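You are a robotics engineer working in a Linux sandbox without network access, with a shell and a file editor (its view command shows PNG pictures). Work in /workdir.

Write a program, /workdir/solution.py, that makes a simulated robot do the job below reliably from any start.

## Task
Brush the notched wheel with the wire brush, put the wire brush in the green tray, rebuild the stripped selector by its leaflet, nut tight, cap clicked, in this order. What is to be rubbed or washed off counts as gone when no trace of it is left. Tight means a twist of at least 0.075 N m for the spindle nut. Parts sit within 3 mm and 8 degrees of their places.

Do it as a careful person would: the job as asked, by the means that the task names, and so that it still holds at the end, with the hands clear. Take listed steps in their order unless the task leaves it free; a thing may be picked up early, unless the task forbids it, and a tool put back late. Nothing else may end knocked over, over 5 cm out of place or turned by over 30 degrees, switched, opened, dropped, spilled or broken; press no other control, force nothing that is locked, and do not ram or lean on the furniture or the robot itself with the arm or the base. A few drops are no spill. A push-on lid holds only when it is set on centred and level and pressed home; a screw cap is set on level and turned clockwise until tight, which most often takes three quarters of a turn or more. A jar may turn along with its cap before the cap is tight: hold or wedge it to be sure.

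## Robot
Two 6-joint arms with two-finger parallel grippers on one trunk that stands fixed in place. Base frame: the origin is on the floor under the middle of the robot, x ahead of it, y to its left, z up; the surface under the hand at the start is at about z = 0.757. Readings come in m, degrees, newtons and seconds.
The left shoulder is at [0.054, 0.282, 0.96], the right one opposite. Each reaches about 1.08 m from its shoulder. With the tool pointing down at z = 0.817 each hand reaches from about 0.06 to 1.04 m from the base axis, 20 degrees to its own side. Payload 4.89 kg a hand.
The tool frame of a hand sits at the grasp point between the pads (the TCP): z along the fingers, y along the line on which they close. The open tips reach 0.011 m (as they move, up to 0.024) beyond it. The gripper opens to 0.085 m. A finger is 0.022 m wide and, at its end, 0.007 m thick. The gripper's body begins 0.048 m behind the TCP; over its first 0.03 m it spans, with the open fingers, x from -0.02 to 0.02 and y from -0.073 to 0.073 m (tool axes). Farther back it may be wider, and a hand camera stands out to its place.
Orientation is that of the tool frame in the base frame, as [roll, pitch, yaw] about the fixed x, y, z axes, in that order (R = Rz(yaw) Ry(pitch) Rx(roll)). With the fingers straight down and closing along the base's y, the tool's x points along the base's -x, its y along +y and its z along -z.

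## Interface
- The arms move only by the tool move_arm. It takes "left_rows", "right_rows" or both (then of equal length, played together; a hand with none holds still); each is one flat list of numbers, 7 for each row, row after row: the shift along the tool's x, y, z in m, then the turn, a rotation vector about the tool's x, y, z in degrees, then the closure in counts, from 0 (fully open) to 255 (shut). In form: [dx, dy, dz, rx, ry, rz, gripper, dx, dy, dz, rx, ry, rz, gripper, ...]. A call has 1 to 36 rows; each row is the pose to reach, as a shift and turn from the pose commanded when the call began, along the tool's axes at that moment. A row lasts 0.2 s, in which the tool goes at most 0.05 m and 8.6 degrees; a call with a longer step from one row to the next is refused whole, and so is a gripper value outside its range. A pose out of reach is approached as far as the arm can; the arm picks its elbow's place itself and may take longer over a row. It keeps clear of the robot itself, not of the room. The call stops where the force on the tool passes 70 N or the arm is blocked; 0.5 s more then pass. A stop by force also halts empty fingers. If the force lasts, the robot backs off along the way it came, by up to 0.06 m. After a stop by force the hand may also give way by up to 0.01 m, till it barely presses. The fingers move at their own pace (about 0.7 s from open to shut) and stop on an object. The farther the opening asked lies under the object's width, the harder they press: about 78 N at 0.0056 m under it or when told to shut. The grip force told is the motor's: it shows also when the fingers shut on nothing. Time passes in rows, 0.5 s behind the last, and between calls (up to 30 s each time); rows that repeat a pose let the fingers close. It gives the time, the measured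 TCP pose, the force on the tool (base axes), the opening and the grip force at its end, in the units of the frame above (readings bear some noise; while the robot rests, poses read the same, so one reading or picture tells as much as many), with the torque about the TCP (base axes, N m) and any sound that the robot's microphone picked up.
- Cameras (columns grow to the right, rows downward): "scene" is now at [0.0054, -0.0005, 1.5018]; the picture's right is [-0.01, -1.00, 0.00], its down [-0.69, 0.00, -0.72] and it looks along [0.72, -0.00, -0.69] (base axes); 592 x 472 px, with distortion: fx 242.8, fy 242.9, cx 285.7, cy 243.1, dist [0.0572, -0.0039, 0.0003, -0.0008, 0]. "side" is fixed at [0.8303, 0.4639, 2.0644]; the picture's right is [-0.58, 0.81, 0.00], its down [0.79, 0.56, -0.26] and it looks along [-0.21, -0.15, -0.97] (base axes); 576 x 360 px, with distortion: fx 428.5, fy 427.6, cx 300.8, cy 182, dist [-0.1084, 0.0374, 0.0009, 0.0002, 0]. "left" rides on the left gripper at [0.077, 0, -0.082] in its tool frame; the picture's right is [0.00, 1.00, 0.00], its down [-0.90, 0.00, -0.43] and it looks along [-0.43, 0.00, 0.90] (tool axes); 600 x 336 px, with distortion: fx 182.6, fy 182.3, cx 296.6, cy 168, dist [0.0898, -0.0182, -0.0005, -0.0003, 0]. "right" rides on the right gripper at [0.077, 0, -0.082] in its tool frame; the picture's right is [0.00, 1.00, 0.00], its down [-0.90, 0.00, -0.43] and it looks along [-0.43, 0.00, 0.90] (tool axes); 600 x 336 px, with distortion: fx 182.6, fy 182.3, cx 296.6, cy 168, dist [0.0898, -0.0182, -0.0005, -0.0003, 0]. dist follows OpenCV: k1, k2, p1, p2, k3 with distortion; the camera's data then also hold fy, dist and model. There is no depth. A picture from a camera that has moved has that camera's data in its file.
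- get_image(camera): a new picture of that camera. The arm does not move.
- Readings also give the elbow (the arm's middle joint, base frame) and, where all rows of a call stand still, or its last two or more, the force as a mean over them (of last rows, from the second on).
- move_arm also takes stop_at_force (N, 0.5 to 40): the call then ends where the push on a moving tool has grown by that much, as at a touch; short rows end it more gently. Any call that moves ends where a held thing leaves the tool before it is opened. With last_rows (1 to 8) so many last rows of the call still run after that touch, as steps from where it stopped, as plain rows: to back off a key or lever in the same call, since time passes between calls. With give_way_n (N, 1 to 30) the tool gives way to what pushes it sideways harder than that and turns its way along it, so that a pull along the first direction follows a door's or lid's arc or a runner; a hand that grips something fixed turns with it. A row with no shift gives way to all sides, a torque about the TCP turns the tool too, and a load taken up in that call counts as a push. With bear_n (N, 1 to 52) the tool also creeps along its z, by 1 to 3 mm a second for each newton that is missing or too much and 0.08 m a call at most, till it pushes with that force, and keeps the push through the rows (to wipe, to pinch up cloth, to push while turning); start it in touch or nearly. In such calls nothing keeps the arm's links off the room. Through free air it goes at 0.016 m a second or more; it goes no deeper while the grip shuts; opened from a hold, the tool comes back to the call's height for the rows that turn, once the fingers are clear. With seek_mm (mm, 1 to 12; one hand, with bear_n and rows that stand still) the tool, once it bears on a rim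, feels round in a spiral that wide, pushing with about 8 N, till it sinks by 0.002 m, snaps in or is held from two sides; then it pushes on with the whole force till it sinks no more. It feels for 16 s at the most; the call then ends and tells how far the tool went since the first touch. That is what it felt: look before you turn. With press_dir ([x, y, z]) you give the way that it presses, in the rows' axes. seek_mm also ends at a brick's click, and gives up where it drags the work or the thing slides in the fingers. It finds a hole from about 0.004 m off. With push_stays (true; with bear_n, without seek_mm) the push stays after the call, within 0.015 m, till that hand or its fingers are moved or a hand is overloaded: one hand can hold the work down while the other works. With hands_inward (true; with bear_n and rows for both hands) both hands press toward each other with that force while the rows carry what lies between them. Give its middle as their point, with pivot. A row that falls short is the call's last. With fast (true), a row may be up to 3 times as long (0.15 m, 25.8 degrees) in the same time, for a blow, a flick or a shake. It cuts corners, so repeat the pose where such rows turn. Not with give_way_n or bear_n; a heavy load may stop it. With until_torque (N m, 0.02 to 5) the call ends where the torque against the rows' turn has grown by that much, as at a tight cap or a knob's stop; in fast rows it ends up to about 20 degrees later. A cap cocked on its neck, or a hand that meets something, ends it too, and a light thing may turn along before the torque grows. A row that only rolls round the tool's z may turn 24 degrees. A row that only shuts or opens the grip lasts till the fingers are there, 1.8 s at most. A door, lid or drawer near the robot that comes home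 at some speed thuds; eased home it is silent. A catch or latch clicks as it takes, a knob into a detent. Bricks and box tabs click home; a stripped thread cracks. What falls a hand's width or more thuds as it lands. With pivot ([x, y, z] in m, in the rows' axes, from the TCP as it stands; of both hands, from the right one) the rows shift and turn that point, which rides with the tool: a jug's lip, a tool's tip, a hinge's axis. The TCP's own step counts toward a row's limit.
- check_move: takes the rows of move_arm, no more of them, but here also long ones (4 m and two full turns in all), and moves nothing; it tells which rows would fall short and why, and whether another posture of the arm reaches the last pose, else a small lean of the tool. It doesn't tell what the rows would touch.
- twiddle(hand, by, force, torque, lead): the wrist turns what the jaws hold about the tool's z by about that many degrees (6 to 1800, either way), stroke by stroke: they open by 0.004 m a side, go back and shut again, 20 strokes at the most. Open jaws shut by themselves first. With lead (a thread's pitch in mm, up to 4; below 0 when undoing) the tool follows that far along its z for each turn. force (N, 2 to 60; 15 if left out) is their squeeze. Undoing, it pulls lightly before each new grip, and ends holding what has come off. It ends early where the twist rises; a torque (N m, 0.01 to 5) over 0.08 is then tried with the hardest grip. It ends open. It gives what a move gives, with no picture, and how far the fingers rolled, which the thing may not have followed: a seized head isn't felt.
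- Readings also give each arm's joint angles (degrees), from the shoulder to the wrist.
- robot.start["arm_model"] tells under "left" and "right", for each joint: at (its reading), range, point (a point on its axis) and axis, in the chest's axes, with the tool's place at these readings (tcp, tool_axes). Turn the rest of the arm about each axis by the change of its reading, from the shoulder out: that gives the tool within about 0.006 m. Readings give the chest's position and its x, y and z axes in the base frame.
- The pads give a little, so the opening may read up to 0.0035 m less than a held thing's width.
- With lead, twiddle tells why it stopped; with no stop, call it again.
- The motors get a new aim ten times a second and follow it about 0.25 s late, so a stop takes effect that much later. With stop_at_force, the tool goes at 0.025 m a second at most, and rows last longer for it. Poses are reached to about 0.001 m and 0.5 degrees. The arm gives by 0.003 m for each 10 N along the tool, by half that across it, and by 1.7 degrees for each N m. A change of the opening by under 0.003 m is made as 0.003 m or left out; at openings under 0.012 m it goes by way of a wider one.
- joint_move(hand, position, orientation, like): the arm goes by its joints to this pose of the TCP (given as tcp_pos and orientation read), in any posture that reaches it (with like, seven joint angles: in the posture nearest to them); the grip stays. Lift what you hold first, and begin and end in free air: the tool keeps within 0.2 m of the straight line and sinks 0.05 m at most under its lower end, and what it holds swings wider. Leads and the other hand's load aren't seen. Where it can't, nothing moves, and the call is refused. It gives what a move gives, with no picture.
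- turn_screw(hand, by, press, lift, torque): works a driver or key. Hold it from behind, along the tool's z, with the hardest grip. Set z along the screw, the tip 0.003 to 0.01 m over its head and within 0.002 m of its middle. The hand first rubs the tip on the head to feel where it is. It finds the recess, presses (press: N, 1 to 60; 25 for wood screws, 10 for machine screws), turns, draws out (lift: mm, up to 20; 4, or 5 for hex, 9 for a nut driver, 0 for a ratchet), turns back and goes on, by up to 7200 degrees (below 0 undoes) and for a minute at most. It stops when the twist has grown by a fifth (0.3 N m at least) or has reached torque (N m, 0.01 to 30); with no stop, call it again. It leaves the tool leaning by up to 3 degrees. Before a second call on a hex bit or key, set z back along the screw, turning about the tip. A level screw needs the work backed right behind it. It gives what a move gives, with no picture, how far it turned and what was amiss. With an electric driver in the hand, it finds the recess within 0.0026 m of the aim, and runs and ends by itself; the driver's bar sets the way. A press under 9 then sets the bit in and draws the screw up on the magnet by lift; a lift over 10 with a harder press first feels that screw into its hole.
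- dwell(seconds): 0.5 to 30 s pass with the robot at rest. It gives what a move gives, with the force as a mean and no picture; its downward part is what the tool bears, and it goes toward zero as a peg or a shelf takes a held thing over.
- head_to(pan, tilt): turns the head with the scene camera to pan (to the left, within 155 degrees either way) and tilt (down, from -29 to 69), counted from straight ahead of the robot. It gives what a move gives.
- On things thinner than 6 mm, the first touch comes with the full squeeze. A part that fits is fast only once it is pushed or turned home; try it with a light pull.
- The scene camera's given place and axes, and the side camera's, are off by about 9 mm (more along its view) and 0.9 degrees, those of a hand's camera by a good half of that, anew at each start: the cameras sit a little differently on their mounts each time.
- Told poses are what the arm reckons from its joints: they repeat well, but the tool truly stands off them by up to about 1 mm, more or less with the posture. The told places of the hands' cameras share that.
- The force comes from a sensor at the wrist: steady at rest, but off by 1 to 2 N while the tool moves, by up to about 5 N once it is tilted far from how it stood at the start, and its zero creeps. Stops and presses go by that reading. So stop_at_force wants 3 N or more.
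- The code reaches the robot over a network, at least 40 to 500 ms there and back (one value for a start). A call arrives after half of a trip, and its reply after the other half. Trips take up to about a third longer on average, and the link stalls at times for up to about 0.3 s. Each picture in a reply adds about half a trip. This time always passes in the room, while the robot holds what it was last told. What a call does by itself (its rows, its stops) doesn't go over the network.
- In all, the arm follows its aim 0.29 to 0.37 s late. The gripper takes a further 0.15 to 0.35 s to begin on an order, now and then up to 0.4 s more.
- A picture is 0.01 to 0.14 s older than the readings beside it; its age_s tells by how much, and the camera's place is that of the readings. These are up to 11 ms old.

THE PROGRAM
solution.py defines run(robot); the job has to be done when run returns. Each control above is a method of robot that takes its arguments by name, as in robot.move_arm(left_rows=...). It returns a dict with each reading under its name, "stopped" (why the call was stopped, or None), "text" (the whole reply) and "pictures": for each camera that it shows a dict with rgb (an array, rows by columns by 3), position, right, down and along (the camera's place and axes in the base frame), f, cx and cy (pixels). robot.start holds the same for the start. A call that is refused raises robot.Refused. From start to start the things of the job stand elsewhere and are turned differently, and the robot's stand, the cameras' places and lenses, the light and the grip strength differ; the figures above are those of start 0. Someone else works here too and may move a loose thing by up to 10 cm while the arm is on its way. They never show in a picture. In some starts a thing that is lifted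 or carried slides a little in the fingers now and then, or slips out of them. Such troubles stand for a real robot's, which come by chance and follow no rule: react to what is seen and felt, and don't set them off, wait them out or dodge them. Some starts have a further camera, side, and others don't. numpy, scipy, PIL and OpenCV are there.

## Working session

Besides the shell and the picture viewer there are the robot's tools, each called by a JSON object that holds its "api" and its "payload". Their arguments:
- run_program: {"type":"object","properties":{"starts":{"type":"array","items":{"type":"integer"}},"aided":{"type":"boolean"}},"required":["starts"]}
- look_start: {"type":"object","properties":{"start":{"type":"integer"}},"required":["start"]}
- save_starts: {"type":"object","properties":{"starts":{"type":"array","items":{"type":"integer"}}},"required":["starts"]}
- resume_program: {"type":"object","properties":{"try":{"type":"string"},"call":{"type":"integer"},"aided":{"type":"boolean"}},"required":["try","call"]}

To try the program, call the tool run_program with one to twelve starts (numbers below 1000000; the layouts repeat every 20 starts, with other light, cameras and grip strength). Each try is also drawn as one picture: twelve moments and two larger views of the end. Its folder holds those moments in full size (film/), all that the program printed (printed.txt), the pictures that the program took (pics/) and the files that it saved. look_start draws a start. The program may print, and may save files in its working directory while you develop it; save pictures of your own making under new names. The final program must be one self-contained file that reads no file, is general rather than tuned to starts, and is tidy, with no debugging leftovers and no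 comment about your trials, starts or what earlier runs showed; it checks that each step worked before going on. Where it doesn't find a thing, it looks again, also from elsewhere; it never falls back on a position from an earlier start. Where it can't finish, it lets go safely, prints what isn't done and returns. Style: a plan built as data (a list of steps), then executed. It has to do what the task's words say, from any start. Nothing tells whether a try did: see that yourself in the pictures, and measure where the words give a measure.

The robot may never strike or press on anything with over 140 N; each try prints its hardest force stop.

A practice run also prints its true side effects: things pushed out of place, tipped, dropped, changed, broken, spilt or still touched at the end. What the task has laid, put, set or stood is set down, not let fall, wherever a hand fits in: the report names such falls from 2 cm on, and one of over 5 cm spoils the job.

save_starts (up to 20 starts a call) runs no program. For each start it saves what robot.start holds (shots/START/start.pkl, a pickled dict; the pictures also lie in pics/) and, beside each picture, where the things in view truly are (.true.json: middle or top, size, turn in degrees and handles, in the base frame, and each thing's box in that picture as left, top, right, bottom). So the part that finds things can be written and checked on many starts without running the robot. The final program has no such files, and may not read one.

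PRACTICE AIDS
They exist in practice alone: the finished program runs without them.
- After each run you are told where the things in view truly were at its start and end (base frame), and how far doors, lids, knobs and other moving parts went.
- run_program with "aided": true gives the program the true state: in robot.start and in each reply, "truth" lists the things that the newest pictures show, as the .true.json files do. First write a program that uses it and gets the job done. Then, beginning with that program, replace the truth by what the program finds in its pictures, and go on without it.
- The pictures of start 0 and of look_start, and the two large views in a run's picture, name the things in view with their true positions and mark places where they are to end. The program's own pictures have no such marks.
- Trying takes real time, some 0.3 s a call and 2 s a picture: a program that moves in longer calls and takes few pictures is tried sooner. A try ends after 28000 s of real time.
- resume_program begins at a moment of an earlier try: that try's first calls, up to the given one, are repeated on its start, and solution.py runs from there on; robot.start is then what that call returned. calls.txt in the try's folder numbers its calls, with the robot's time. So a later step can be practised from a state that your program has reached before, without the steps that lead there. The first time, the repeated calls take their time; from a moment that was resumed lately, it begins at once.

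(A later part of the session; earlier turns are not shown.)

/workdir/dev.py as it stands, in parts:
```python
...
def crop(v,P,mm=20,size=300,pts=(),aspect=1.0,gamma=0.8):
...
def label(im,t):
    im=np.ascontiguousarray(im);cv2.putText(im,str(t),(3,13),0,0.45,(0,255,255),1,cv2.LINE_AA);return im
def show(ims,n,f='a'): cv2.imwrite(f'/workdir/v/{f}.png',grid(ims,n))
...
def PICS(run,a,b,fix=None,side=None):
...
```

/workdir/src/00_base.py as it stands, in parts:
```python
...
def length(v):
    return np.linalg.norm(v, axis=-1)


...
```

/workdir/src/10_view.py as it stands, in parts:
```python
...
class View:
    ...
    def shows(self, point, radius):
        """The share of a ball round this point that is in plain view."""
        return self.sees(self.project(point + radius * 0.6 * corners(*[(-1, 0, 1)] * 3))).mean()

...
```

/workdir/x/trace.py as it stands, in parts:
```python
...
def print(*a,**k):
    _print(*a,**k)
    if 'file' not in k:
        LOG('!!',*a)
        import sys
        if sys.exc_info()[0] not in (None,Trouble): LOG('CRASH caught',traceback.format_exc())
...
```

{"api": "run_program", "payload": {"starts": [302,400,404,406,407,411]}}

```text
start 302: the program ran to its end; ended at 1574 s after 898 calls; force stops 0; side effects: none; picture: runs/048_start302/film.png
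truly, at the start (base frame, m): wire brush middle [0.889, -0.198, 0.771], turned 148.0 degrees; notched wheel middle [0.672, 0.014, 0.782], turned 84.0 degrees; green tray top [0.608, -0.346, 0.761], turned -79.0 degrees; shift arm middle [0.574, 0.184, 0.775], turned -50.0 degrees; selector spindle middle [0.67, -0.064, 0.797], turned -96.0 degrees; lever spring middle [0.519, 0.012, 0.763], turned -20.0 degrees; detent lever middle [0.753, 0.313, 0.771], turned 158.0 degrees; brass shoe middle [0.561, 0.441, 0.762], turned 166.0 degrees; cable adjuster middle [0.565, -0.048, 0.771], turned -6.0 degrees; cable adjuster middle [0.558, -0.11, 0.771], turned -6.0 degrees; spindle nut middle [0.658, 0.292, 0.77], turned 146.0 degrees; black pivot cap middle [0.643, 0.373, 0.77], turned 65.0 degrees; green tray middle [0.608, -0.346, 0.763], turned -79.0 degrees; selector housing middle [0.684, 0.139, 0.809], turned -96.0 degrees; selector parts board middle [0.639, 0.134, 0.77], turned -96.0 degrees; selector wheel middle [0.929, 0.323, 0.805], turned to 0.0 degrees (shut -36.0, open 36.0)
truly, at the end (base frame, m): wire brush middle [0.608, -0.346, 0.775], turned 102.0 degrees; notched wheel middle [0.683, 0.138, 0.837], turned -98.0 degrees; green tray top [0.608, -0.346, 0.761], turned -79.0 degrees; shift arm middle [0.662, 0.141, 0.799], turned -97.0 degrees; selector spindle middle [0.683, 0.139, 0.821], turned -98.0 degrees; lever spring middle [0.713, 0.178, 0.832], turned 27.0 degrees; detent lever middle [0.702, 0.179, 0.838], turned -95.0 degrees; brass shoe middle [0.636, 0.145, 0.803], turned 82.0 degrees; cable adjuster middle [0.706, 0.075, 0.833], turned -7.0 degrees; cable adjuster middle [0.685, 0.078, 0.833], turned -7.0 degrees; spindle nut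 middle [0.683, 0.139, 0.85], turned 52.0 degrees; black pivot cap middle [0.713, 0.178, 0.852], turned 56.0 degrees; piston middle [0.47, -0.562, 0.786], turned -66.0 degrees; stator plate middle [0.445, -0.644, 0.767], turned -86.0 degrees; green tray middle [0.608, -0.346, 0.763], turned -79.0 degrees
truly, parts that move: selector wheel turns from -36 (shut) to 36 (open) degrees: 0 at the start, 0 to 0 on the way, 0 at the end; degreaser spray trigger turns from 0 (shut) to 20 (open) degrees: -0 at the start, -0 to -0 on the way, -0 at the end; roller lever turns from 0 (shut) to 18 (open) degrees: 0.1 at the start, 0.1 to 0.1 on the way, 0.1 at the end; lever roller turns from 0 (shut) to 360 (open) degrees: 0.2 at the start, 0.2 to 0.2 on the way, 0.2 at the end
All steps are done.

start 400: the program ran to its end; ended at 2055 s after 1061 calls; force stops 0; side effects: none; picture: runs/048_start400/film.png
truly, at the start (base frame, m): wire brush middle [0.933, -0.044, 0.772], turned 99.0 degrees; notched wheel middle [0.73, 0.054, 0.783], turned 92.0 degrees; green tray top [0.682, -0.328, 0.761], turned -81.0 degrees; shift arm middle [0.591, 0.217, 0.776], turned 29.0 degrees; selector spindle middle [0.74, -0.026, 0.799], turned -88.0 degrees; lever spring middle [0.659, 0.444, 0.773], turned 132.0 degrees; detent lever middle [0.751, 0.412, 0.772], turned -177.0 degrees; brass shoe middle [0.598, 0.114, 0.771], turned 14.0 degrees; cable adjuster middle [0.63, -0.026, 0.772], turned 2.0 degrees; cable adjuster middle [0.632, -0.09, 0.772], turned 2.0 degrees; spindle nut middle [0.658, 0.345, 0.771], turned 174.0 degrees; black pivot cap middle [0.731, 0.367, 0.771], turned 23.0 degrees; selector parts board middle [0.677, 0.171, 0.771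], turned -88.0 degrees; selector housing middle [0.723, 0.183, 0.811], turned -88.0 degrees; green tray middle [0.682, -0.328, 0.764], turned -81.0 degrees
truly, at the end (base frame, m): wire brush middle [0.684, -0.329, 0.776], turned 99.0 degrees; notched wheel middle [0.722, 0.183, 0.841], turned -89.0 degrees; green tray top [0.682, -0.328, 0.761], turned -81.0 degrees; shift arm middle [0.701, 0.183, 0.801], turned -88.0 degrees; selector spindle middle [0.722, 0.183, 0.824], turned -89.0 degrees; detent lever middle [0.735, 0.227, 0.841], turned -87.0 degrees; brass shoe middle [0.674, 0.181, 0.805], turned 90.0 degrees; cable adjuster middle [0.734, 0.121, 0.836], turned 0.0 degrees; cable adjuster middle [0.756, 0.122, 0.836], turned 2.0 degrees; spindle nut middle [0.722, 0.183, 0.854], turned 161.0 degrees; black pivot cap middle [0.747, 0.228, 0.856], turned 13.0 degrees; piston middle [0.615, -0.541, 0.787], turned -58.0 degrees; stator plate middle [0.603, -0.627, 0.767], turned -78.0 degrees
truly, parts that move: roller lever turns from 0 (shut) to 18 (open) degrees: 0 at the start, 0 to 0 on the way, 0 at the end; selector wheel turns from -36 (shut) to 36 (open) degrees: 0 at the start, 0 to 0 on the way, 0 at the end; degreaser spray trigger turns from 0 (shut) to 20 (open) degrees: -0 at the start, -0 to -0 on the way, -0 at the end; lever roller turns from 0 (shut) to 360 (open) degrees: 0.1 at the start, 0.1 to 0.1 on the way, 0.1 at the end
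All steps are done.

start 404: the program ran to its end; ended at 1919 s after 876 calls; force stops 0; side effects: none; picture: runs/048_start404/film.png
truly, at the start (base frame, m): wire brush middle [1.029, -0.02, 0.78], turned -151.0 degrees; notched wheel middle [0.751, 0.076, 0.79], turned 103.0 degrees; green tray top [0.818, -0.356, 0.769], turned -78.0 degrees; shift arm middle [0.616, 0.059, 0.783], turned -102.0 degrees; selector spindle middle [0.774, 0.003, 0.805], turned -77.0 degrees; lever spring middle [0.537, 0.295, 0.772], turned -75.0 degrees; detent lever middle [0.517, 0.36, 0.771], turned 66.0 degrees; brass shoe middle [0.677, 0.328, 0.779], turned 158.0 degrees; cable adjuster middle [0.671, -0.015, 0.779], turned 13.0 degrees; cable adjuster middle [0.684, -0.075, 0.779], turned 13.0 degrees; spindle nut middle [0.652, 0.289, 0.779], turned 124.0 degrees; black pivot cap middle [0.588, 0.32, 0.779], turned 55.0 degrees; selector housing middle [0.722, 0.196, 0.817], turned -77.0 degrees; selector parts board middle [0.681, 0.177, 0.779], turned -77.0 degrees; selector wheel middle [0.894, 0.451, 0.813], turned to 0.0 degrees (shut -36.0, open 36.0); roller lever middle [0.887, 0.497, 0.82], turned to 0.0 degrees (shut 0.0, open 18.0)
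truly, at the end (base frame, m): wire brush middle [0.818, -0.355, 0.784], turned 102.0 degrees; notched wheel middle [0.721, 0.196, 0.845], turned -79.0 degrees; green tray top [0.818, -0.356, 0.77], turned -78.0 degrees; shift arm middle [0.701, 0.192, 0.807], turned -79.0 degrees; selector spindle middle [0.721, 0.196, 0.829], turned -78.0 degrees; lever spring middle [0.737, 0.242, 0.839], turned -16.0 degrees; detent lever middle [0.726, 0.24, 0.845], turned -77.0 degrees; brass shoe middle [0.676, 0.187, 0.811], turned 100.0 degrees; cable adjuster middle [0.763, 0.145, 0.84], turned 10.0 degrees; cable adjuster middle [0.743, 0.14, 0.84], turned 12.0 degrees; spindle nut middle [0.721, 0.196, 0.858], turned -9.0 degrees; black pivot cap middle [0.736, 0.242, 0.859], turned 62.0 degrees; gear selector leaflet middle [0.558, 0.804, 0.89], turned -80.0 degrees; piston middle [0.749, -0.535, 0.797], turned -47.0 degrees
truly, parts that move: selector wheel turns from -36 (shut) to 36 (open) degrees: 0 at the start, 0 to 0 on the way, 0 at the end; roller lever turns from 0 (shut) to 18 (open) degrees: 0 at the start, 0 to 0 on the way, 0 at the end; degreaser spray trigger turns from 0 (shut) to 20 (open) degrees: -0 at the start, -0 to -0 on the way, -0 at the end; lever roller turns from 0 (shut) to 360 (open) degrees: 0.1 at the start, 0.1 to 0.1 on the way, 0.1 at the end
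All steps are done.

start 406: the program ran to its end; ended at 1900 s after 960 calls; force stops 0; side effects: none; picture: runs/048_start406/film.png
truly, at the start (base frame, m): wire brush middle [0.887, -0.159, 0.775], turned 88.0 degrees; notched wheel middle [0.65, -0.074, 0.778], turned 93.0 degrees; green tray top [0.617, -0.386, 0.765], turned -88.0 degrees; shift arm middle [0.599, 0.117, 0.779], turned 108.0 degrees; selector spindle middle [0.708, -0.073, 0.801], turned -94.0 degrees; lever spring middle [0.741, 0.006, 0.776], turned 180.0 degrees; detent lever middle [0.77, 0.332, 0.775], turned 141.0 degrees; brass shoe middle [0.672, 0.226, 0.774], turned -152.0 degrees; cable adjuster middle [0.604, -0.062, 0.775], turned -4.0 degrees; cable adjuster middle [0.6, -0.124, 0.775], turned -4.0 degrees; spindle nut middle [0.668, 0.278, 0.774], turned -48.0 degrees; black pivot cap middle [0.701, 0.314, 0.774], turned -57.0 degrees; selector housing middle [0.712, 0.127, 0.812], turned -94.0 degrees; selector parts board middle [0.668, 0.12, 0.774], turned -94.0 degrees; green tray middle [0.617, -0.386, 0.768], turned -88.0 degrees
truly, at the end (base frame, m): wire brush middle [0.618, -0.386, 0.779], turned -88.0 degrees; notched wheel middle [0.711, 0.126, 0.84], turned -94.0 degrees; green tray top [0.617, -0.385, 0.765], turned -88.0 degrees; shift arm middle [0.691, 0.129, 0.802], turned -94.0 degrees; selector spindle middle [0.711, 0.127, 0.825], turned -95.0 degrees; lever spring middle [0.739, 0.167, 0.835], turned -44.0 degrees; detent lever middle [0.728, 0.167, 0.841], turned -92.0 degrees; brass shoe middle [0.666, 0.13, 0.807], turned -97.0 degrees; cable adjuster middle [0.737, 0.066, 0.836], turned -5.0 degrees; cable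 adjuster middle [0.716, 0.067, 0.836], turned -5.0 degrees; spindle nut middle [0.711, 0.127, 0.853], turned 65.0 degrees; black pivot cap middle [0.739, 0.167, 0.855], turned -63.0 degrees; piston middle [0.533, -0.583, 0.791], turned -64.0 degrees; stator plate middle [0.513, -0.666, 0.771], turned -84.0 degrees; green tray middle [0.617, -0.385, 0.768], turned -88.0 degrees
truly, parts that move: roller lever turns from 0 (shut) to 18 (open) degrees: 0.1 at the start, 0.1 to 0.1 on the way, 0.1 at the end; selector wheel turns from -36 (shut) to 36 (open) degrees: 0 at the start, 0 to 0 on the way, 0 at the end; lever roller turns from 0 (shut) to 360 (open) degrees: 0.2 at the start, 0.2 to 0.2 on the way, 0.2 at the end; degreaser spray trigger turns from 0 (shut) to 20 (open) degrees: -0 at the start, -0 to -0 on the way, -0 at the end
set the notched wheel down: the notched wheel slipped from the fingers
slide in the shift arm: the shift arm slipped from the fingers
slide in the shift arm: the shift arm slipped from the fingers
All steps are done.

start 407: the program ran to its end; ended at 1888 s after 1065 calls; force stops 0; side effects: none; picture: runs/048_start407/film.png
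truly, at the start (base frame, m): wire brush middle [0.911, -0.253, 0.764], turned 69.0 degrees; notched wheel middle [0.766, -0.146, 0.775], turned -82.0 degrees; green tray top [0.654, -0.495, 0.754], turned -98.0 degrees; shift arm middle [0.715, -0.296, 0.768], turned 168.0 degrees; selector spindle middle [0.748, -0.206, 0.79], turned -97.0 degrees; lever spring middle [0.681, -0.175, 0.765], turned -111.0 degrees; detent lever middle [0.66, 0.053, 0.764], turned 77.0 degrees; brass shoe middle [0.675, 0.244, 0.763], turned 89.0 degrees; cable adjuster middle [0.645, -0.189, 0.764], turned -7.0 degrees; cable adjuster middle [0.637, -0.251, 0.764], turned -7.0 degrees; spindle nut middle [0.694, 0.152, 0.763], turned 143.0 degrees; black pivot cap middle [0.673, 0.191, 0.763], turned -96.0 degrees; green tray middle [0.654, -0.495, 0.757], turned -98.0 degrees; selector parts board middle [0.718, -0.01, 0.763], turned -97.0 degrees; selector housing middle [0.763, -0.006, 0.802], turned -97.0 degrees; piston middle [0.548, -0.705, 0.782], turned -67.0 degrees
truly, at the end (base frame, m): wire brush middle [0.654, -0.496, 0.768], turned -97.0 degrees; notched wheel middle [0.762, -0.006, 0.83], turned -98.0 degrees; green tray top [0.654, -0.495, 0.754], turned -98.0 degrees; shift arm middle [0.742, -0.003, 0.792], turned -96.0 degrees; selector spindle middle [0.762, -0.005, 0.814], turned -98.0 degrees; lever spring middle [0.792, 0.033, 0.824], turned -138.0 degrees; detent lever middle [0.78, 0.034, 0.83], turned -95.0 degrees; brass shoe middle [0.716, 0.0, 0.796], turned 81.0 degrees; cable adjuster middle [0.785, -0.068, 0.825], turned -8.0 degrees; cable adjuster middle [0.764, -0.065, 0.825], turned -8.0 degrees; spindle nut middle [0.762, -0.005,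 0.842], turned -119.0 degrees; black pivot cap middle [0.792, 0.033, 0.844], turned -91.0 degrees; piston middle [0.548, -0.705, 0.782], turned -67.0 degrees; green tray middle [0.654, -0.495, 0.757], turned -98.0 degrees
truly, parts that move: roller lever turns from 0 (shut) to 18 (open) degrees: 0.1 at the start, 0.1 to 0.1 on the way, 0.1 at the end; selector wheel turns from -36 (shut) to 36 (open) degrees: 0 at the start, 0 to 0 on the way, 0 at the end; degreaser spray trigger turns from 0 (shut) to 20 (open) degrees: -0 at the start, -0 to -0 on the way, -0 at the end; lever roller turns from 0 (shut) to 360 (open) degrees: 0.2 at the start, 0.2 to 0.2 on the way, 0.2 at the end
put on the spring: the lever spring slipped from the fingers
plug in the front cable adjuster: the cable adjuster has rolled in the fingers
plug in the front cable adjuster: the fingers missed the cable adjuster
All steps are done.

start 411: the program ran to its end; ended at 1746 s after 968 calls; force stops 0; side effects: none; picture: runs/048_start411/film.png
truly, at the start (base frame, m): wire brush middle [0.947, -0.146, 0.766], turned 80.0 degrees; notched wheel middle [0.702, -0.008, 0.773], turned -25.0 degrees; green tray top [0.757, -0.387, 0.756], turned -70.0 degrees; shift arm middle [0.618, 0.164, 0.769], turned 39.0 degrees; selector spindle middle [0.771, -0.062, 0.791], turned -85.0 degrees; lever spring middle [0.752, 0.252, 0.767], turned -100.0 degrees; detent lever middle [0.664, 0.101, 0.766], turned 43.0 degrees; brass shoe middle [0.678, 0.057, 0.765], turned 56.0 degrees; cable adjuster middle [0.67, -0.065, 0.766], turned 5.0 degrees; cable adjuster middle [0.675, -0.125, 0.766], turned 5.0 degrees; spindle nut middle [0.657, 0.272, 0.765], turned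 162.0 degrees; black pivot cap middle [0.728, 0.395, 0.765], turned -144.0 degrees; green tray middle [0.757, -0.387, 0.759], turned -70.0 degrees; selector housing middle [0.747, 0.131, 0.802], turned -85.0 degrees; selector parts board middle [0.706, 0.118, 0.765], turned -85.0 degrees
truly, at the end (base frame, m): wire brush middle [0.759, -0.386, 0.77], turned -69.0 degrees; notched wheel middle [0.746, 0.13, 0.829], turned -87.0 degrees; green tray top [0.757, -0.387, 0.756], turned -70.0 degrees; shift arm middle [0.726, 0.129, 0.792], turned -86.0 degrees; selector spindle middle [0.746, 0.13, 0.814], turned -87.0 degrees; detent lever middle [0.756, 0.172, 0.829], turned -87.0 degrees; brass shoe middle [0.702, 0.127, 0.797], turned 93.0 degrees; cable adjuster middle [0.779, 0.076, 0.825], turned -29.0 degrees; cable adjuster middle [0.759, 0.074, 0.825], turned 4.0 degrees; spindle nut middle [0.746, 0.13, 0.841], turned 122.0 degrees; black pivot cap middle [0.767, 0.173, 0.843], turned -151.0 degrees; piston middle [0.674, -0.597, 0.783], turned -55.0 degrees
truly, parts that move: roller lever turns from 0 (shut) to 18 (open) degrees: 0.1 at the start, 0.1 to 0.1 on the way, 0.1 at the end; selector wheel turns from -36 (shut) to 36 (open) degrees: 0 at the start, 0 to 0 on the way, 0 at the end; lever roller turns from 0 (shut) to 360 (open) degrees: 0.2 at the start, 0.2 to 0.2 on the way, 0.2 at the end
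put on the brass shoe: the brass shoe slipped from the fingers
plug in the back cable adjuster: the cable adjuster has rolled in the fingers
All steps are done.
```

```bash
cd /workdir && cat fin.py; cat > t1.py <<'E'
from dev import *
vs=PICS('048_start411',850,2000)
P=np.array([769,75,825])
vs=[v for v in vs if length(v.eye-P)<170 and v.shows(P,15)>0.8]
print([v.id for v in vs])
show([label(crop(v,P,30,370),v.id) for v in vs[-10:]],5)
E
python3 t1.py; grep -n -A8 "^ADJUSTER = " src/27_kinds.py
```

```text
# fin.py RUNPREFIX start x y z [start x y z ...] : close-ups of the finished selector (wheel's true end place, mm)
exec(open('dev.py').read())
from PIL import Image
a=sys.argv[2:];ims=[]
for i in range(0,len(a),4):
    d='runs/%s_start%s/pics/'%(sys.argv[1],a[i]);P=np.array(a[i+1:i+4],float);vs=[]
    for f in sorted(glob.glob(d+'*.json'),key=lambda f:-int(os.path.basename(f).split('_')[0])):
        j=json.load(open(f))
        if 'position' not in j or length(np.array(j['position'])*1000-P)>260: continue
        j['rgb']=np.array(Image.open(f[:-4]+'png').convert('RGB'));v=View(j)
        if v.shows(P,50)==1: vs.append(v)
        if len(vs)==60: break
    left=min(vs[8:34],key=lambda v:length(v.eye-P-[-50,100,70]))
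    ims+=[label(crop(vs[0],P,75,310),a[i]),crop(vs[2],P,75,310),crop(left,P+[0,30,0],32,310)]
show(ims,6)
[866, 870, 873, 889, 891, 926, 928, 940, 948, 950, 952, 954, 971, 973, 985, 993, 995, 997, 999]
160:ADJUSTER = Part(
161-    "cable adjuster",
162-    [Prism(disc(6.35, sides=6), 0, 14, 0.3, pose=LYING @ turn(Z, 90)), Prism(disc(2.85), -14, 2, 1.5, pose=LYING)],
163-    is_brass, (6, 0, 0), spins(10) + combined(spins(20, 60), [LYING]),
164-    all_round((7, 0, 0), 0, 12.7),
165-    twins=turns(X, range(0, 360, 60)))
166-SHOE = Part(
167-    "brass shoe", [Prism(slab(-9, 9, -6, 6, 1.9), 0, 10, 0.2, [disc(3.1)])],
168-    is_brass, (0, 0, 5), combined(spins(10, 180), [np.eye(4), FRONT, LYING]),
```

View /workdir/v/a.png

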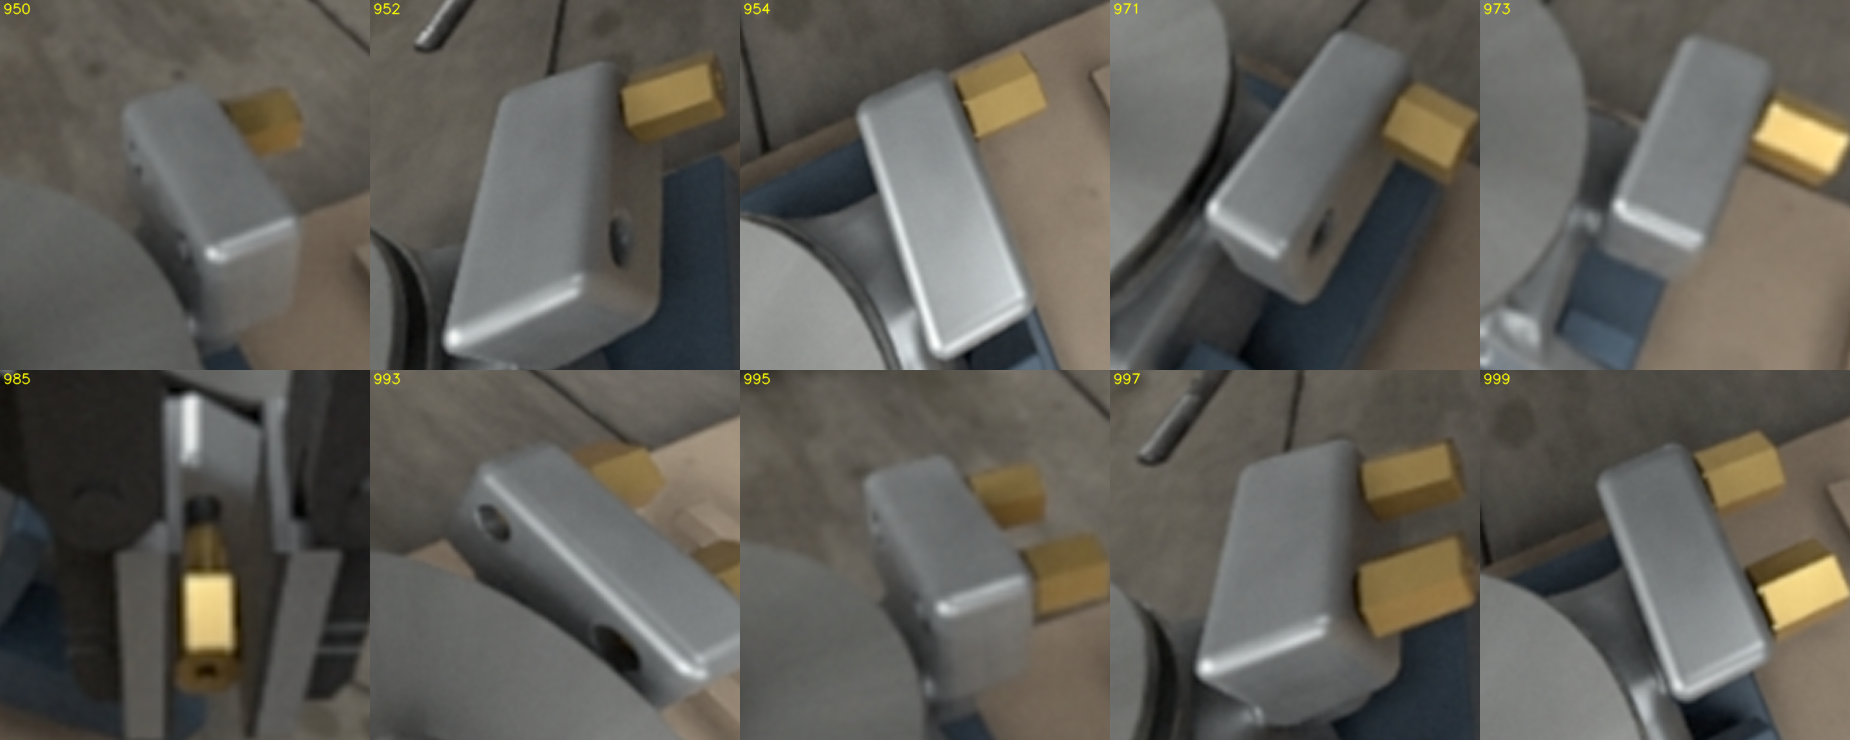

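```bash
cd /workdir; python3 fin.py 048 302 683 138 837 400 722 183 841 404 721 196 845 406 711 126 840 407 762 -6 830 411 746 130 829
```

```text
(no output)
```

View /workdir/v/a.png

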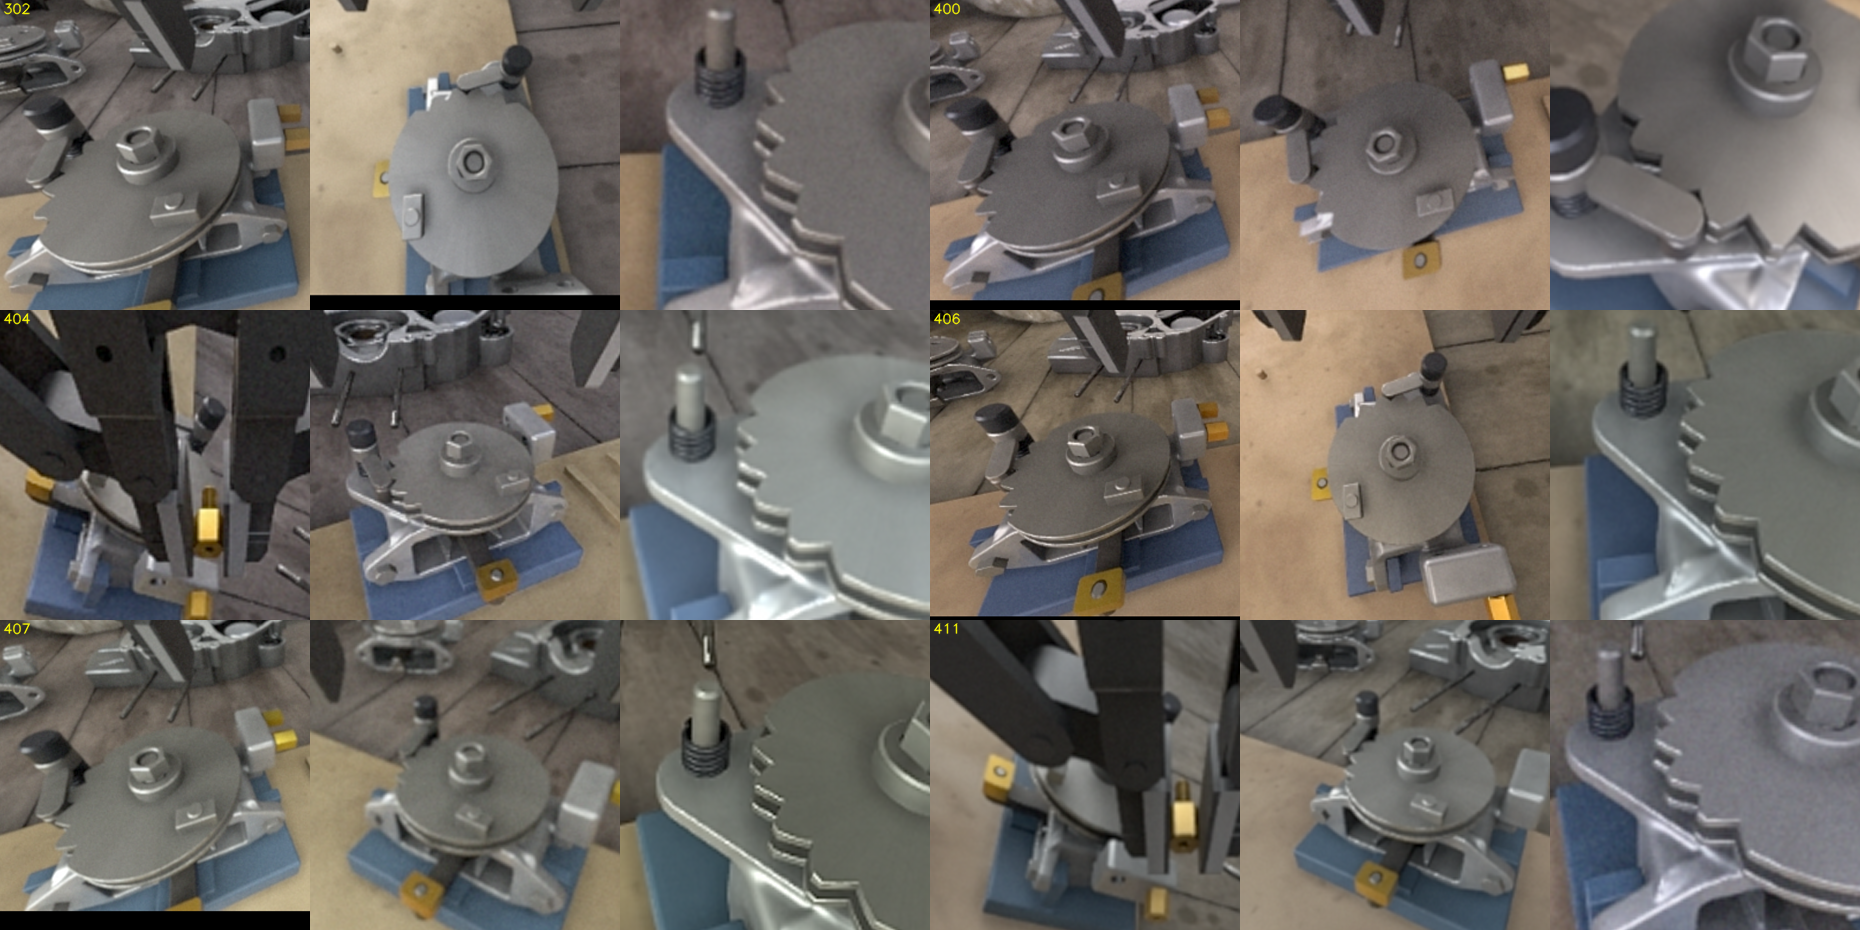

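{"api": "run_program", "payload": {"starts": [401,403,408,410,413,418]}}

```text
start 401: the program ran to its end; ended at 2057 s after 1042 calls; force stops 0; side effects: none; picture: runs/049_start401/film.png
truly, at the start (base frame, m): wire brush middle [0.915, -0.22, 0.78], turned 59.0 degrees; notched wheel middle [0.773, -0.078, 0.791], turned 81.0 degrees; green tray top [0.685, -0.463, 0.769], turned -92.0 degrees; shift arm middle [0.643, -0.042, 0.783], turned -79.0 degrees; selector spindle middle [0.767, -0.157, 0.806], turned -99.0 degrees; lever spring middle [0.873, 0.13, 0.772], turned 13.0 degrees; detent lever middle [0.79, 0.372, 0.771], turned 1.0 degrees; brass shoe middle [0.702, 0.086, 0.779], turned -58.0 degrees; cable adjuster middle [0.661, -0.135, 0.78], turned -9.0 degrees; cable adjuster middle [0.651, -0.198, 0.78], turned -9.0 degrees; spindle nut middle [0.832, 0.187, 0.779], turned 10.0 degrees; black pivot cap middle [0.795, 0.25, 0.779], turned -45.0 degrees; selector parts board middle [0.745, 0.046, 0.779], turned -99.0 degrees; selector housing middle [0.791, 0.048, 0.818], turned -99.0 degrees; green tray middle [0.685, -0.463, 0.772], turned -92.0 degrees
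truly, at the end (base frame, m): wire brush middle [0.687, -0.466, 0.784], turned -92.0 degrees; notched wheel middle [0.79, 0.048, 0.847], turned -100.0 degrees; green tray top [0.685, -0.463, 0.769], turned -92.0 degrees; shift arm middle [0.769, 0.053, 0.808], turned -101.0 degrees; selector spindle middle [0.79, 0.049, 0.831], turned -100.0 degrees; lever spring middle [0.822, 0.088, 0.841], turned 82.0 degrees; detent lever middle [0.811, 0.089, 0.847], turned -101.0 degrees; brass shoe middle [0.743, 0.058, 0.812], turned -97.0 degrees; cable adjuster middle [0.789, -0.013, 0.843], turned -38.0 degrees; cable adjuster middle [0.81, -0.016, 0.843], turned -11.0 degrees; spindle nut middle [0.79, 0.049, 0.86], turned -175.0 degrees; black pivot cap middle [0.822, 0.088, 0.862], turned -55.0 degrees; piston middle [0.545, -0.641, 0.794], turned -69.0 degrees; stator plate middle [0.517, -0.723, 0.775], turned -89.0 degrees; green tray middle [0.685, -0.463, 0.772], turned -92.0 degrees
truly, parts that move: roller lever turns from 0 (shut) to 18 (open) degrees: 0.1 at the start, 0.1 to 0.1 on the way, 0.1 at the end; selector wheel turns from -36 (shut) to 36 (open) degrees: 0 at the start, 0 to 0 on the way, 0 at the end; lever roller turns from 0 (shut) to 360 (open) degrees: 0.2 at the start, 0.2 to 0.2 on the way, 0.2 at the end; degreaser spray trigger turns from 0 (shut) to 20 (open) degrees: -0 at the start, -0 to -0 on the way, -0 at the end
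plug in the back cable adjuster: the cable adjuster slipped from the fingers
All steps are done.

start 403: the program ran to its end; ended at 2074 s after 1051 calls; force stops 0; side effects: none; picture: runs/049_start403/film.png
truly, at the start (base frame, m): wire brush middle [0.929, -0.036, 0.771], turned 17.0 degrees; notched wheel middle [0.735, 0.132, 0.782], turned 90.0 degrees; green tray top [0.693, -0.242, 0.761], turned -77.0 degrees; shift arm middle [0.584, 0.364, 0.77], turned -174.0 degrees; selector spindle middle [0.742, 0.056, 0.797], turned -90.0 degrees; lever spring middle [0.797, 0.45, 0.764], turned -85.0 degrees; detent lever middle [0.566, 0.235, 0.764], turned -58.0 degrees; brass shoe middle [0.63, 0.26, 0.771], turned 89.0 degrees; cable adjuster middle [0.638, 0.061, 0.771], turned 0.0 degrees; cable adjuster middle [0.637, -0.001, 0.771], turned 0.0 degrees; spindle nut middle [0.671, 0.335, 0.77], turned 129.0 degrees; black pivot cap middle [0.691, 0.421, 0.771], turned -155.0 degrees; green tray middle [0.693, -0.242, 0.764], turned -77.0 degrees; selector housing middle [0.733, 0.255, 0.809], turned -90.0 degrees; selector parts board middle [0.69, 0.245, 0.771], turned -90.0 degrees
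truly, at the end (base frame, m): wire brush middle [0.693, -0.24, 0.775], turned -77.0 degrees; notched wheel middle [0.732, 0.254, 0.836], turned -91.0 degrees; green tray top [0.693, -0.242, 0.761], turned -77.0 degrees; shift arm middle [0.712, 0.255, 0.799], turned -90.0 degrees; selector spindle middle [0.733, 0.254, 0.821], turned -91.0 degrees; lever spring middle [0.758, 0.296, 0.831], turned 41.0 degrees; detent lever middle [0.746, 0.296, 0.836], turned -92.0 degrees; brass shoe middle [0.687, 0.255, 0.803], turned 90.0 degrees; cable adjuster middle [0.762, 0.196, 0.832], turned -1.0 degrees; cable adjuster middle [0.741, 0.196, 0.832], turned -1.0 degrees; spindle nut middle [0.733, 0.254, 0.849], turned 92.0 degrees; black pivot cap middle [0.757, 0.296, 0.851], turned -168.0 degrees; piston middle [0.599, -0.465, 0.787], turned -60.0 degrees; stator plate middle [0.584, -0.55, 0.767], turned -80.0 degrees; grease tin lid middle [0.519, -0.795, 0.805], turned -90.0 degrees
truly, parts that move: roller lever turns from 0 (shut) to 18 (open) degrees: 0 at the start, 0 to 0 on the way, 0 at the end; selector wheel turns from -36 (shut) to 36 (open) degrees: 0 at the start, 0 to 0 on the way, 0 at the end; degreaser spray trigger turns from 0 (shut) to 20 (open) degrees: -0 at the start, -0 to -0 on the way, -0 at the end; lever roller turns from 0 (shut) to 360 (open) degrees: 0 at the start, 0 to 0 on the way, 0 at the end
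brush the notched wheel: the wire brush slipped from the fingers
slide in the shift arm: the shift arm slipped from the fingers
put on the spring: the lever spring slipped from the fingers
All steps are done.

start 408: the program ran to its end; ended at 1566 s after 865 calls; force stops 0; side effects: none; picture: runs/049_start408/film.png
truly, at the start (base frame, m): wire brush middle [0.792, 0.027, 0.781], turned 78.0 degrees; notched wheel middle [0.575, 0.127, 0.789], turned 1.0 degrees; green tray top [0.556, -0.259, 0.77], turned -81.0 degrees; shift arm middle [0.469, 0.031, 0.779], turned -19.0 degrees; selector spindle middle [0.641, 0.053, 0.807], turned -87.0 degrees; lever spring middle [0.65, 0.38, 0.781], turned 97.0 degrees; detent lever middle [0.469, 0.217, 0.775], turned -45.0 degrees; brass shoe middle [0.571, 0.447, 0.78], turned -89.0 degrees; cable adjuster middle [0.533, 0.051, 0.78], turned 3.0 degrees; cable adjuster middle [0.537, -0.013, 0.78], turned 3.0 degrees; spindle nut middle [0.553, 0.326, 0.779], turned -169.0 degrees; black pivot cap middle [0.508, 0.433, 0.78], turned -148.0 degrees; green tray middle [0.556, -0.259, 0.773], turned -81.0 degrees; selector housing middle [0.619, 0.258, 0.819], turned -87.0 degrees; selector wheel middle [0.829, 0.481, 0.813], turned to 0.0 degrees (shut -36.0, open 36.0); roller lever middle [0.829, 0.528, 0.82], turned to 0.1 degrees (shut 0.0, open 18.0)
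truly, at the end (base frame, m): wire brush middle [0.555, -0.258, 0.785], turned -81.0 degrees; notched wheel middle [0.618, 0.257, 0.848], turned -87.0 degrees; green tray top [0.556, -0.259, 0.77], turned -81.0 degrees; shift arm middle [0.597, 0.256, 0.809], turned -87.0 degrees; detent lever middle [0.63, 0.301, 0.848], turned -84.0 degrees; brass shoe middle [0.571, 0.255, 0.813], turned -89.0 degrees; cable adjuster middle [0.653, 0.198, 0.843], turned 3.0 degrees; cable adjuster middle [0.631, 0.197, 0.843], turned 2.0 degrees; piston middle [0.528, -0.469, 0.794], turned -57.0 degrees; stator plate middle [0.519, -0.555, 0.777], turned -77.0 degrees; grease tin lid middle [0.469, -0.803, 0.812], turned -87.0 degrees
truly, parts that move: selector wheel turns from -36 (shut) to 36 (open) degrees: 0 at the start, 0 to 0 on the way, 0 at the end; roller lever turns from 0 (shut) to 18 (open) degrees: 0.1 at the start, 0.1 to 0.1 on the way, 0.1 at the end; degreaser spray trigger turns from 0 (shut) to 20 (open) degrees: -0 at the start, -0 to -0 on the way, -0 at the end; lever roller turns from 0 (shut) to 360 (open) degrees: 0.1 at the start, 0.1 to 0.1 on the way, 0.1 at the end
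All steps are done.

start 410: the program ran to its end; ended at 4560 s after 2571 calls; force stops 0; side effects: none; picture: runs/049_start410/film.png
truly, at the start (base frame, m): wire brush middle [0.991, -0.273, 0.782], turned 165.0 degrees; notched wheel middle [0.835, -0.07, 0.791], turned 170.0 degrees; green tray top [0.752, -0.44, 0.771], turned -74.0 degrees; shift arm middle [0.781, -0.239, 0.786], turned -81.0 degrees; selector spindle middle [0.802, -0.132, 0.808], turned -93.0 degrees; lever spring middle [0.716, -0.038, 0.783], turned -132.0 degrees; detent lever middle [0.766, 0.355, 0.782], turned -116.0 degrees; brass shoe middle [0.708, 0.025, 0.781], turned -93.0 degrees; cable adjuster middle [0.695, -0.122, 0.782], turned -3.0 degrees; cable adjuster middle [0.692, -0.185, 0.782], turned -3.0 degrees; spindle nut middle [0.81, 0.206, 0.781], turned 5.0 degrees; black pivot cap middle [0.844, 0.267, 0.781], turned -169.0 degrees; green tray middle [0.752, -0.44, 0.774], turned -74.0 degrees; piston middle [0.631, -0.64, 0.798], turned -63.0 degrees
truly, at the end (base frame, m): wire brush middle [0.753, -0.439, 0.786], turned 105.0 degrees; notched wheel middle [0.571, -0.003, 0.776], turned -4.0 degrees; green tray top [0.752, -0.44, 0.771], turned -74.0 degrees; shift arm middle [0.765, 0.079, 0.81], turned -96.0 degrees; selector spindle middle [0.771, -0.127, 0.808], turned -95.0 degrees; lever spring middle [0.692, -0.029, 0.783], turned -136.0 degrees; detent lever middle [0.766, 0.361, 0.782], turned -120.0 degrees; brass shoe middle [0.69, 0.034, 0.781], turned -97.0 degrees; cable adjuster middle [0.671, -0.113, 0.782], turned -9.0 degrees; cable adjuster middle [0.664, -0.175, 0.782], turned -7.0 degrees; spindle nut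 middle [0.8, 0.21, 0.781], turned 2.0 degrees; black pivot cap middle [0.838, 0.269, 0.781], turned -173.0 degrees; piston middle [0.631, -0.64, 0.798], turned -63.0 degrees
truly, parts that move: roller lever turns from 0 (shut) to 18 (open) degrees: 0 at the start, 0 to 0 on the way, 0 at the end; selector wheel turns from -36 (shut) to 36 (open) degrees: 0 at the start, 0 to 0 on the way, 0 at the end; lever roller turns from 0 (shut) to 360 (open) degrees: 0.1 at the start, 0.1 to 0.1 on the way, 0.1 at the end; degreaser spray trigger turns from 0 (shut) to 20 (open) degrees: -0 at the start, -0 to -0 on the way, -0 at the end
slide in the shift arm: the fingers missed the shift arm
put in the spindle: the spindle is not to be found
put in the spindle: the spindle is not to be found
put in the spindle: the spindle is not to be found
put in the spindle: the spindle is not to be found
put in the spindle: the spindle is not to be found
put in the spindle: the spindle is not to be found
put in the spindle: the spindle is not to be found
Not done: put in the spindle; put on the notched wheel; screw the nut tight; turn the wheel back to its middle notch; put on the spring; put on the detent lever; put on the cap; press the cap until it clicks; put on the brass shoe; plug in the back cable adjuster; plug in the front cable adjuster; push the cable adjusters home; see that the wheel still stands straight; see that the wire brush is still in the green tray

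start 413: the program ran to its end; ended at 2140 s after 1119 calls; force stops 1, the hardest at 72 N; side effects: none; picture: runs/049_start413/film.png
truly, at the start (base frame, m): wire brush middle [0.793, -0.252, 0.784], turned 71.0 degrees; notched wheel middle [0.605, -0.071, 0.794], turned 84.0 degrees; green tray top [0.573, -0.441, 0.773], turned -75.0 degrees; shift arm middle [0.572, -0.19, 0.787], turned 111.0 degrees; selector spindle middle [0.627, -0.15, 0.809], turned -91.0 degrees; lever spring middle [0.543, -0.003, 0.784], turned 97.0 degrees; detent lever middle [0.469, 0.176, 0.775], turned -32.0 degrees; brass shoe middle [0.572, 0.156, 0.783], turned 15.0 degrees; cable adjuster middle [0.523, -0.143, 0.783], turned -1.0 degrees; cable adjuster middle [0.521, -0.205, 0.783], turned -1.0 degrees; spindle nut middle [0.606, 0.168, 0.783], turned -83.0 degrees; black pivot cap middle [0.52, 0.222, 0.783], turned -140.0 degrees; green tray middle [0.573, -0.441, 0.776], turned -75.0 degrees; selector housing middle [0.623, 0.049, 0.821], turned -91.0 degrees; selector parts board middle [0.579, 0.041, 0.783], turned -91.0 degrees; rubber clog middle [0.846, -0.581, 0.803], turned -96.0 degrees
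truly, at the end (base frame, m): wire brush middle [0.572, -0.442, 0.788], turned -75.0 degrees; notched wheel middle [0.623, 0.049, 0.849], turned -93.0 degrees; green tray top [0.573, -0.441, 0.774], turned -75.0 degrees; shift arm middle [0.603, 0.05, 0.811], turned -93.0 degrees; selector spindle middle [0.623, 0.049, 0.833], turned -94.0 degrees; lever spring middle [0.649, 0.091, 0.843], turned 176.0 degrees; detent lever middle [0.638, 0.091, 0.849], turned -94.0 degrees; brass shoe middle [0.578, 0.052, 0.815], turned 89.0 degrees; cable adjuster middle [0.651, -0.01, 0.844], turned -2.0 degrees; cable adjuster middle [0.63, -0.01, 0.844], turned -2.0 degrees; spindle nut middle [0.623, 0.049, 0.862], turned -94.0 degrees; black pivot cap middle [0.649, 0.091, 0.863], turned -130.0 degrees; gear selector leaflet middle [0.63, 0.657, 0.904], turned -107.0 degrees; piston middle [0.473, -0.667, 0.799], turned -61.0 degrees; green tray middle [0.573, -0.441, 0.776], turned -75.0 degrees; stator plate middle [0.456, -0.752, 0.779], turned -81.0 degrees
truly, parts that move: roller lever turns from 0 (shut) to 18 (open) degrees: 0.1 at the start, 0.1 to 0.1 on the way, 0.1 at the end; selector wheel turns from -36 (shut) to 36 (open) degrees: 0 at the start, 0 to 0 on the way, 0 at the end; lever roller turns from 0 (shut) to 360 (open) degrees: 0.2 at the start, 0.2 to 0.2 on the way, 0.2 at the end; degreaser spray trigger turns from 0 (shut) to 20 (open) degrees: -0 at the start, -0 to -0 on the way, -0 at the end
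find the parts: the left hand was held up
slide in the shift arm: the shift arm slipped from the fingers
put on the detent lever: the detent lever slipped from the fingers
put on the brass shoe: the brass shoe slipped from the fingers
All steps are done.

start 418: the program ran to its end; ended at 1612 s after 906 calls; force stops 0; side effects: none; picture: runs/049_start418/film.png
truly, at the start (base frame, m): wire brush middle [0.913, -0.091, 0.771], turned 82.0 degrees; notched wheel middle [0.751, 0.062, 0.782], turned 96.0 degrees; green tray top [0.758, -0.324, 0.761], turned -79.0 degrees; shift arm middle [0.722, -0.13, 0.774], turned 165.0 degrees; selector spindle middle [0.766, -0.013, 0.797], turned -84.0 degrees; lever spring middle [0.56, 0.377, 0.763], turned -115.0 degrees; detent lever middle [0.719, 0.494, 0.762], turned -163.0 degrees; brass shoe middle [0.587, 0.414, 0.77], turned -100.0 degrees; cable adjuster middle [0.661, -0.02, 0.771], turned 6.0 degrees; cable adjuster middle [0.668, -0.082, 0.771], turned 6.0 degrees; spindle nut middle [0.655, 0.296, 0.77], turned -22.0 degrees; black pivot cap middle [0.663, 0.334, 0.77], turned 36.0 degrees; selector housing middle [0.735, 0.186, 0.809], turned -84.0 degrees; selector parts board middle [0.693, 0.171, 0.77], turned -84.0 degrees; green tray middle [0.758, -0.324, 0.764], turned -79.0 degrees; piston middle [0.682, -0.545, 0.789], turned -54.0 degrees
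truly, at the end (base frame, m): wire brush middle [0.76, -0.323, 0.775], turned -79.0 degrees; notched wheel middle [0.734, 0.185, 0.837], turned -85.0 degrees; green tray top [0.758, -0.324, 0.761], turned -79.0 degrees; shift arm middle [0.714, 0.183, 0.799], turned -85.0 degrees; selector spindle middle [0.734, 0.185, 0.821], turned -87.0 degrees; lever spring middle [0.754, 0.23, 0.831], turned 112.0 degrees; detent lever middle [0.744, 0.229, 0.837], turned -86.0 degrees; brass shoe middle [0.688, 0.181, 0.803], turned -83.0 degrees; cable adjuster middle [0.771, 0.129, 0.832], turned 5.0 degrees; cable adjuster middle [0.75, 0.127, 0.832], turned 5.0 degrees; spindle nut middle [0.734, 0.185, 0.85], turned -150.0 degrees; black pivot cap middle [0.755, 0.23, 0.851], turned 34.0 degrees; piston middle [0.682, -0.545, 0.789], turned -54.0 degrees; stator plate middle [0.677, -0.631, 0.768], turned -74.0 degrees
truly, parts that move: roller lever turns from 0 (shut) to 18 (open) degrees: 0 at the start, 0 to 0 on the way, 0 at the end; selector wheel turns from -36 (shut) to 36 (open) degrees: 0 at the start, 0 to 0 on the way, 0 at the end; lever roller turns from 0 (shut) to 360 (open) degrees: 0 at the start, 0 to 0 on the way, 0 at the end
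All steps are done.
```

```bash
cd /workdir && cmp solution.py bak/solution048.py && echo same; sed -n '56,100p' runs/049_start413/calls.txt | tr '\n' ';'
```

```text
same
56 102.6 s move_arm;57 105.6 s move_arm;58 105.8 s get_image;59 107.5 s move_arm;60 107.6 s get_image;61 109.3 s move_arm;62 109.5 s get_image;63 112.4 s move_arm;64 112.5 s get_image;65 114.2 s move_arm;66 114.3 s get_image;67 116.1 s move_arm;68 116.2 s get_image;69 117.9 s move_arm;70 118.0 s get_image;71 120.1 s move_arm;72 120.3 s get_image;73 122.2 s move_arm;74 122.3 s get_image;75 124.0 s move_arm;76 124.2 s get_image;77 128.1 s move_arm;78 132.1 s move_arm;79 132.3 s get_image;80 134.0 s move_arm;81 134.1 s get_image;82 135.8 s move_arm;83 135.9 s get_image;84 137.7 s move_arm;85 137.8 s get_image;86 139.9 s move_arm;87 140.0 s get_image;88 141.9 s move_arm;89 142.1 s get_image;90 144.0 s move_arm;91 144.1 s get_image;92 145.8 s move_arm;93 145.9 s get_image;94 147.7 s move_arm;95 147.8 s get_image;96 149.5 s move_arm;97 149.6 s get_image;98 151.3 s move_arm;99 151.5 s get_image;100 153.6 s move_arm;
```

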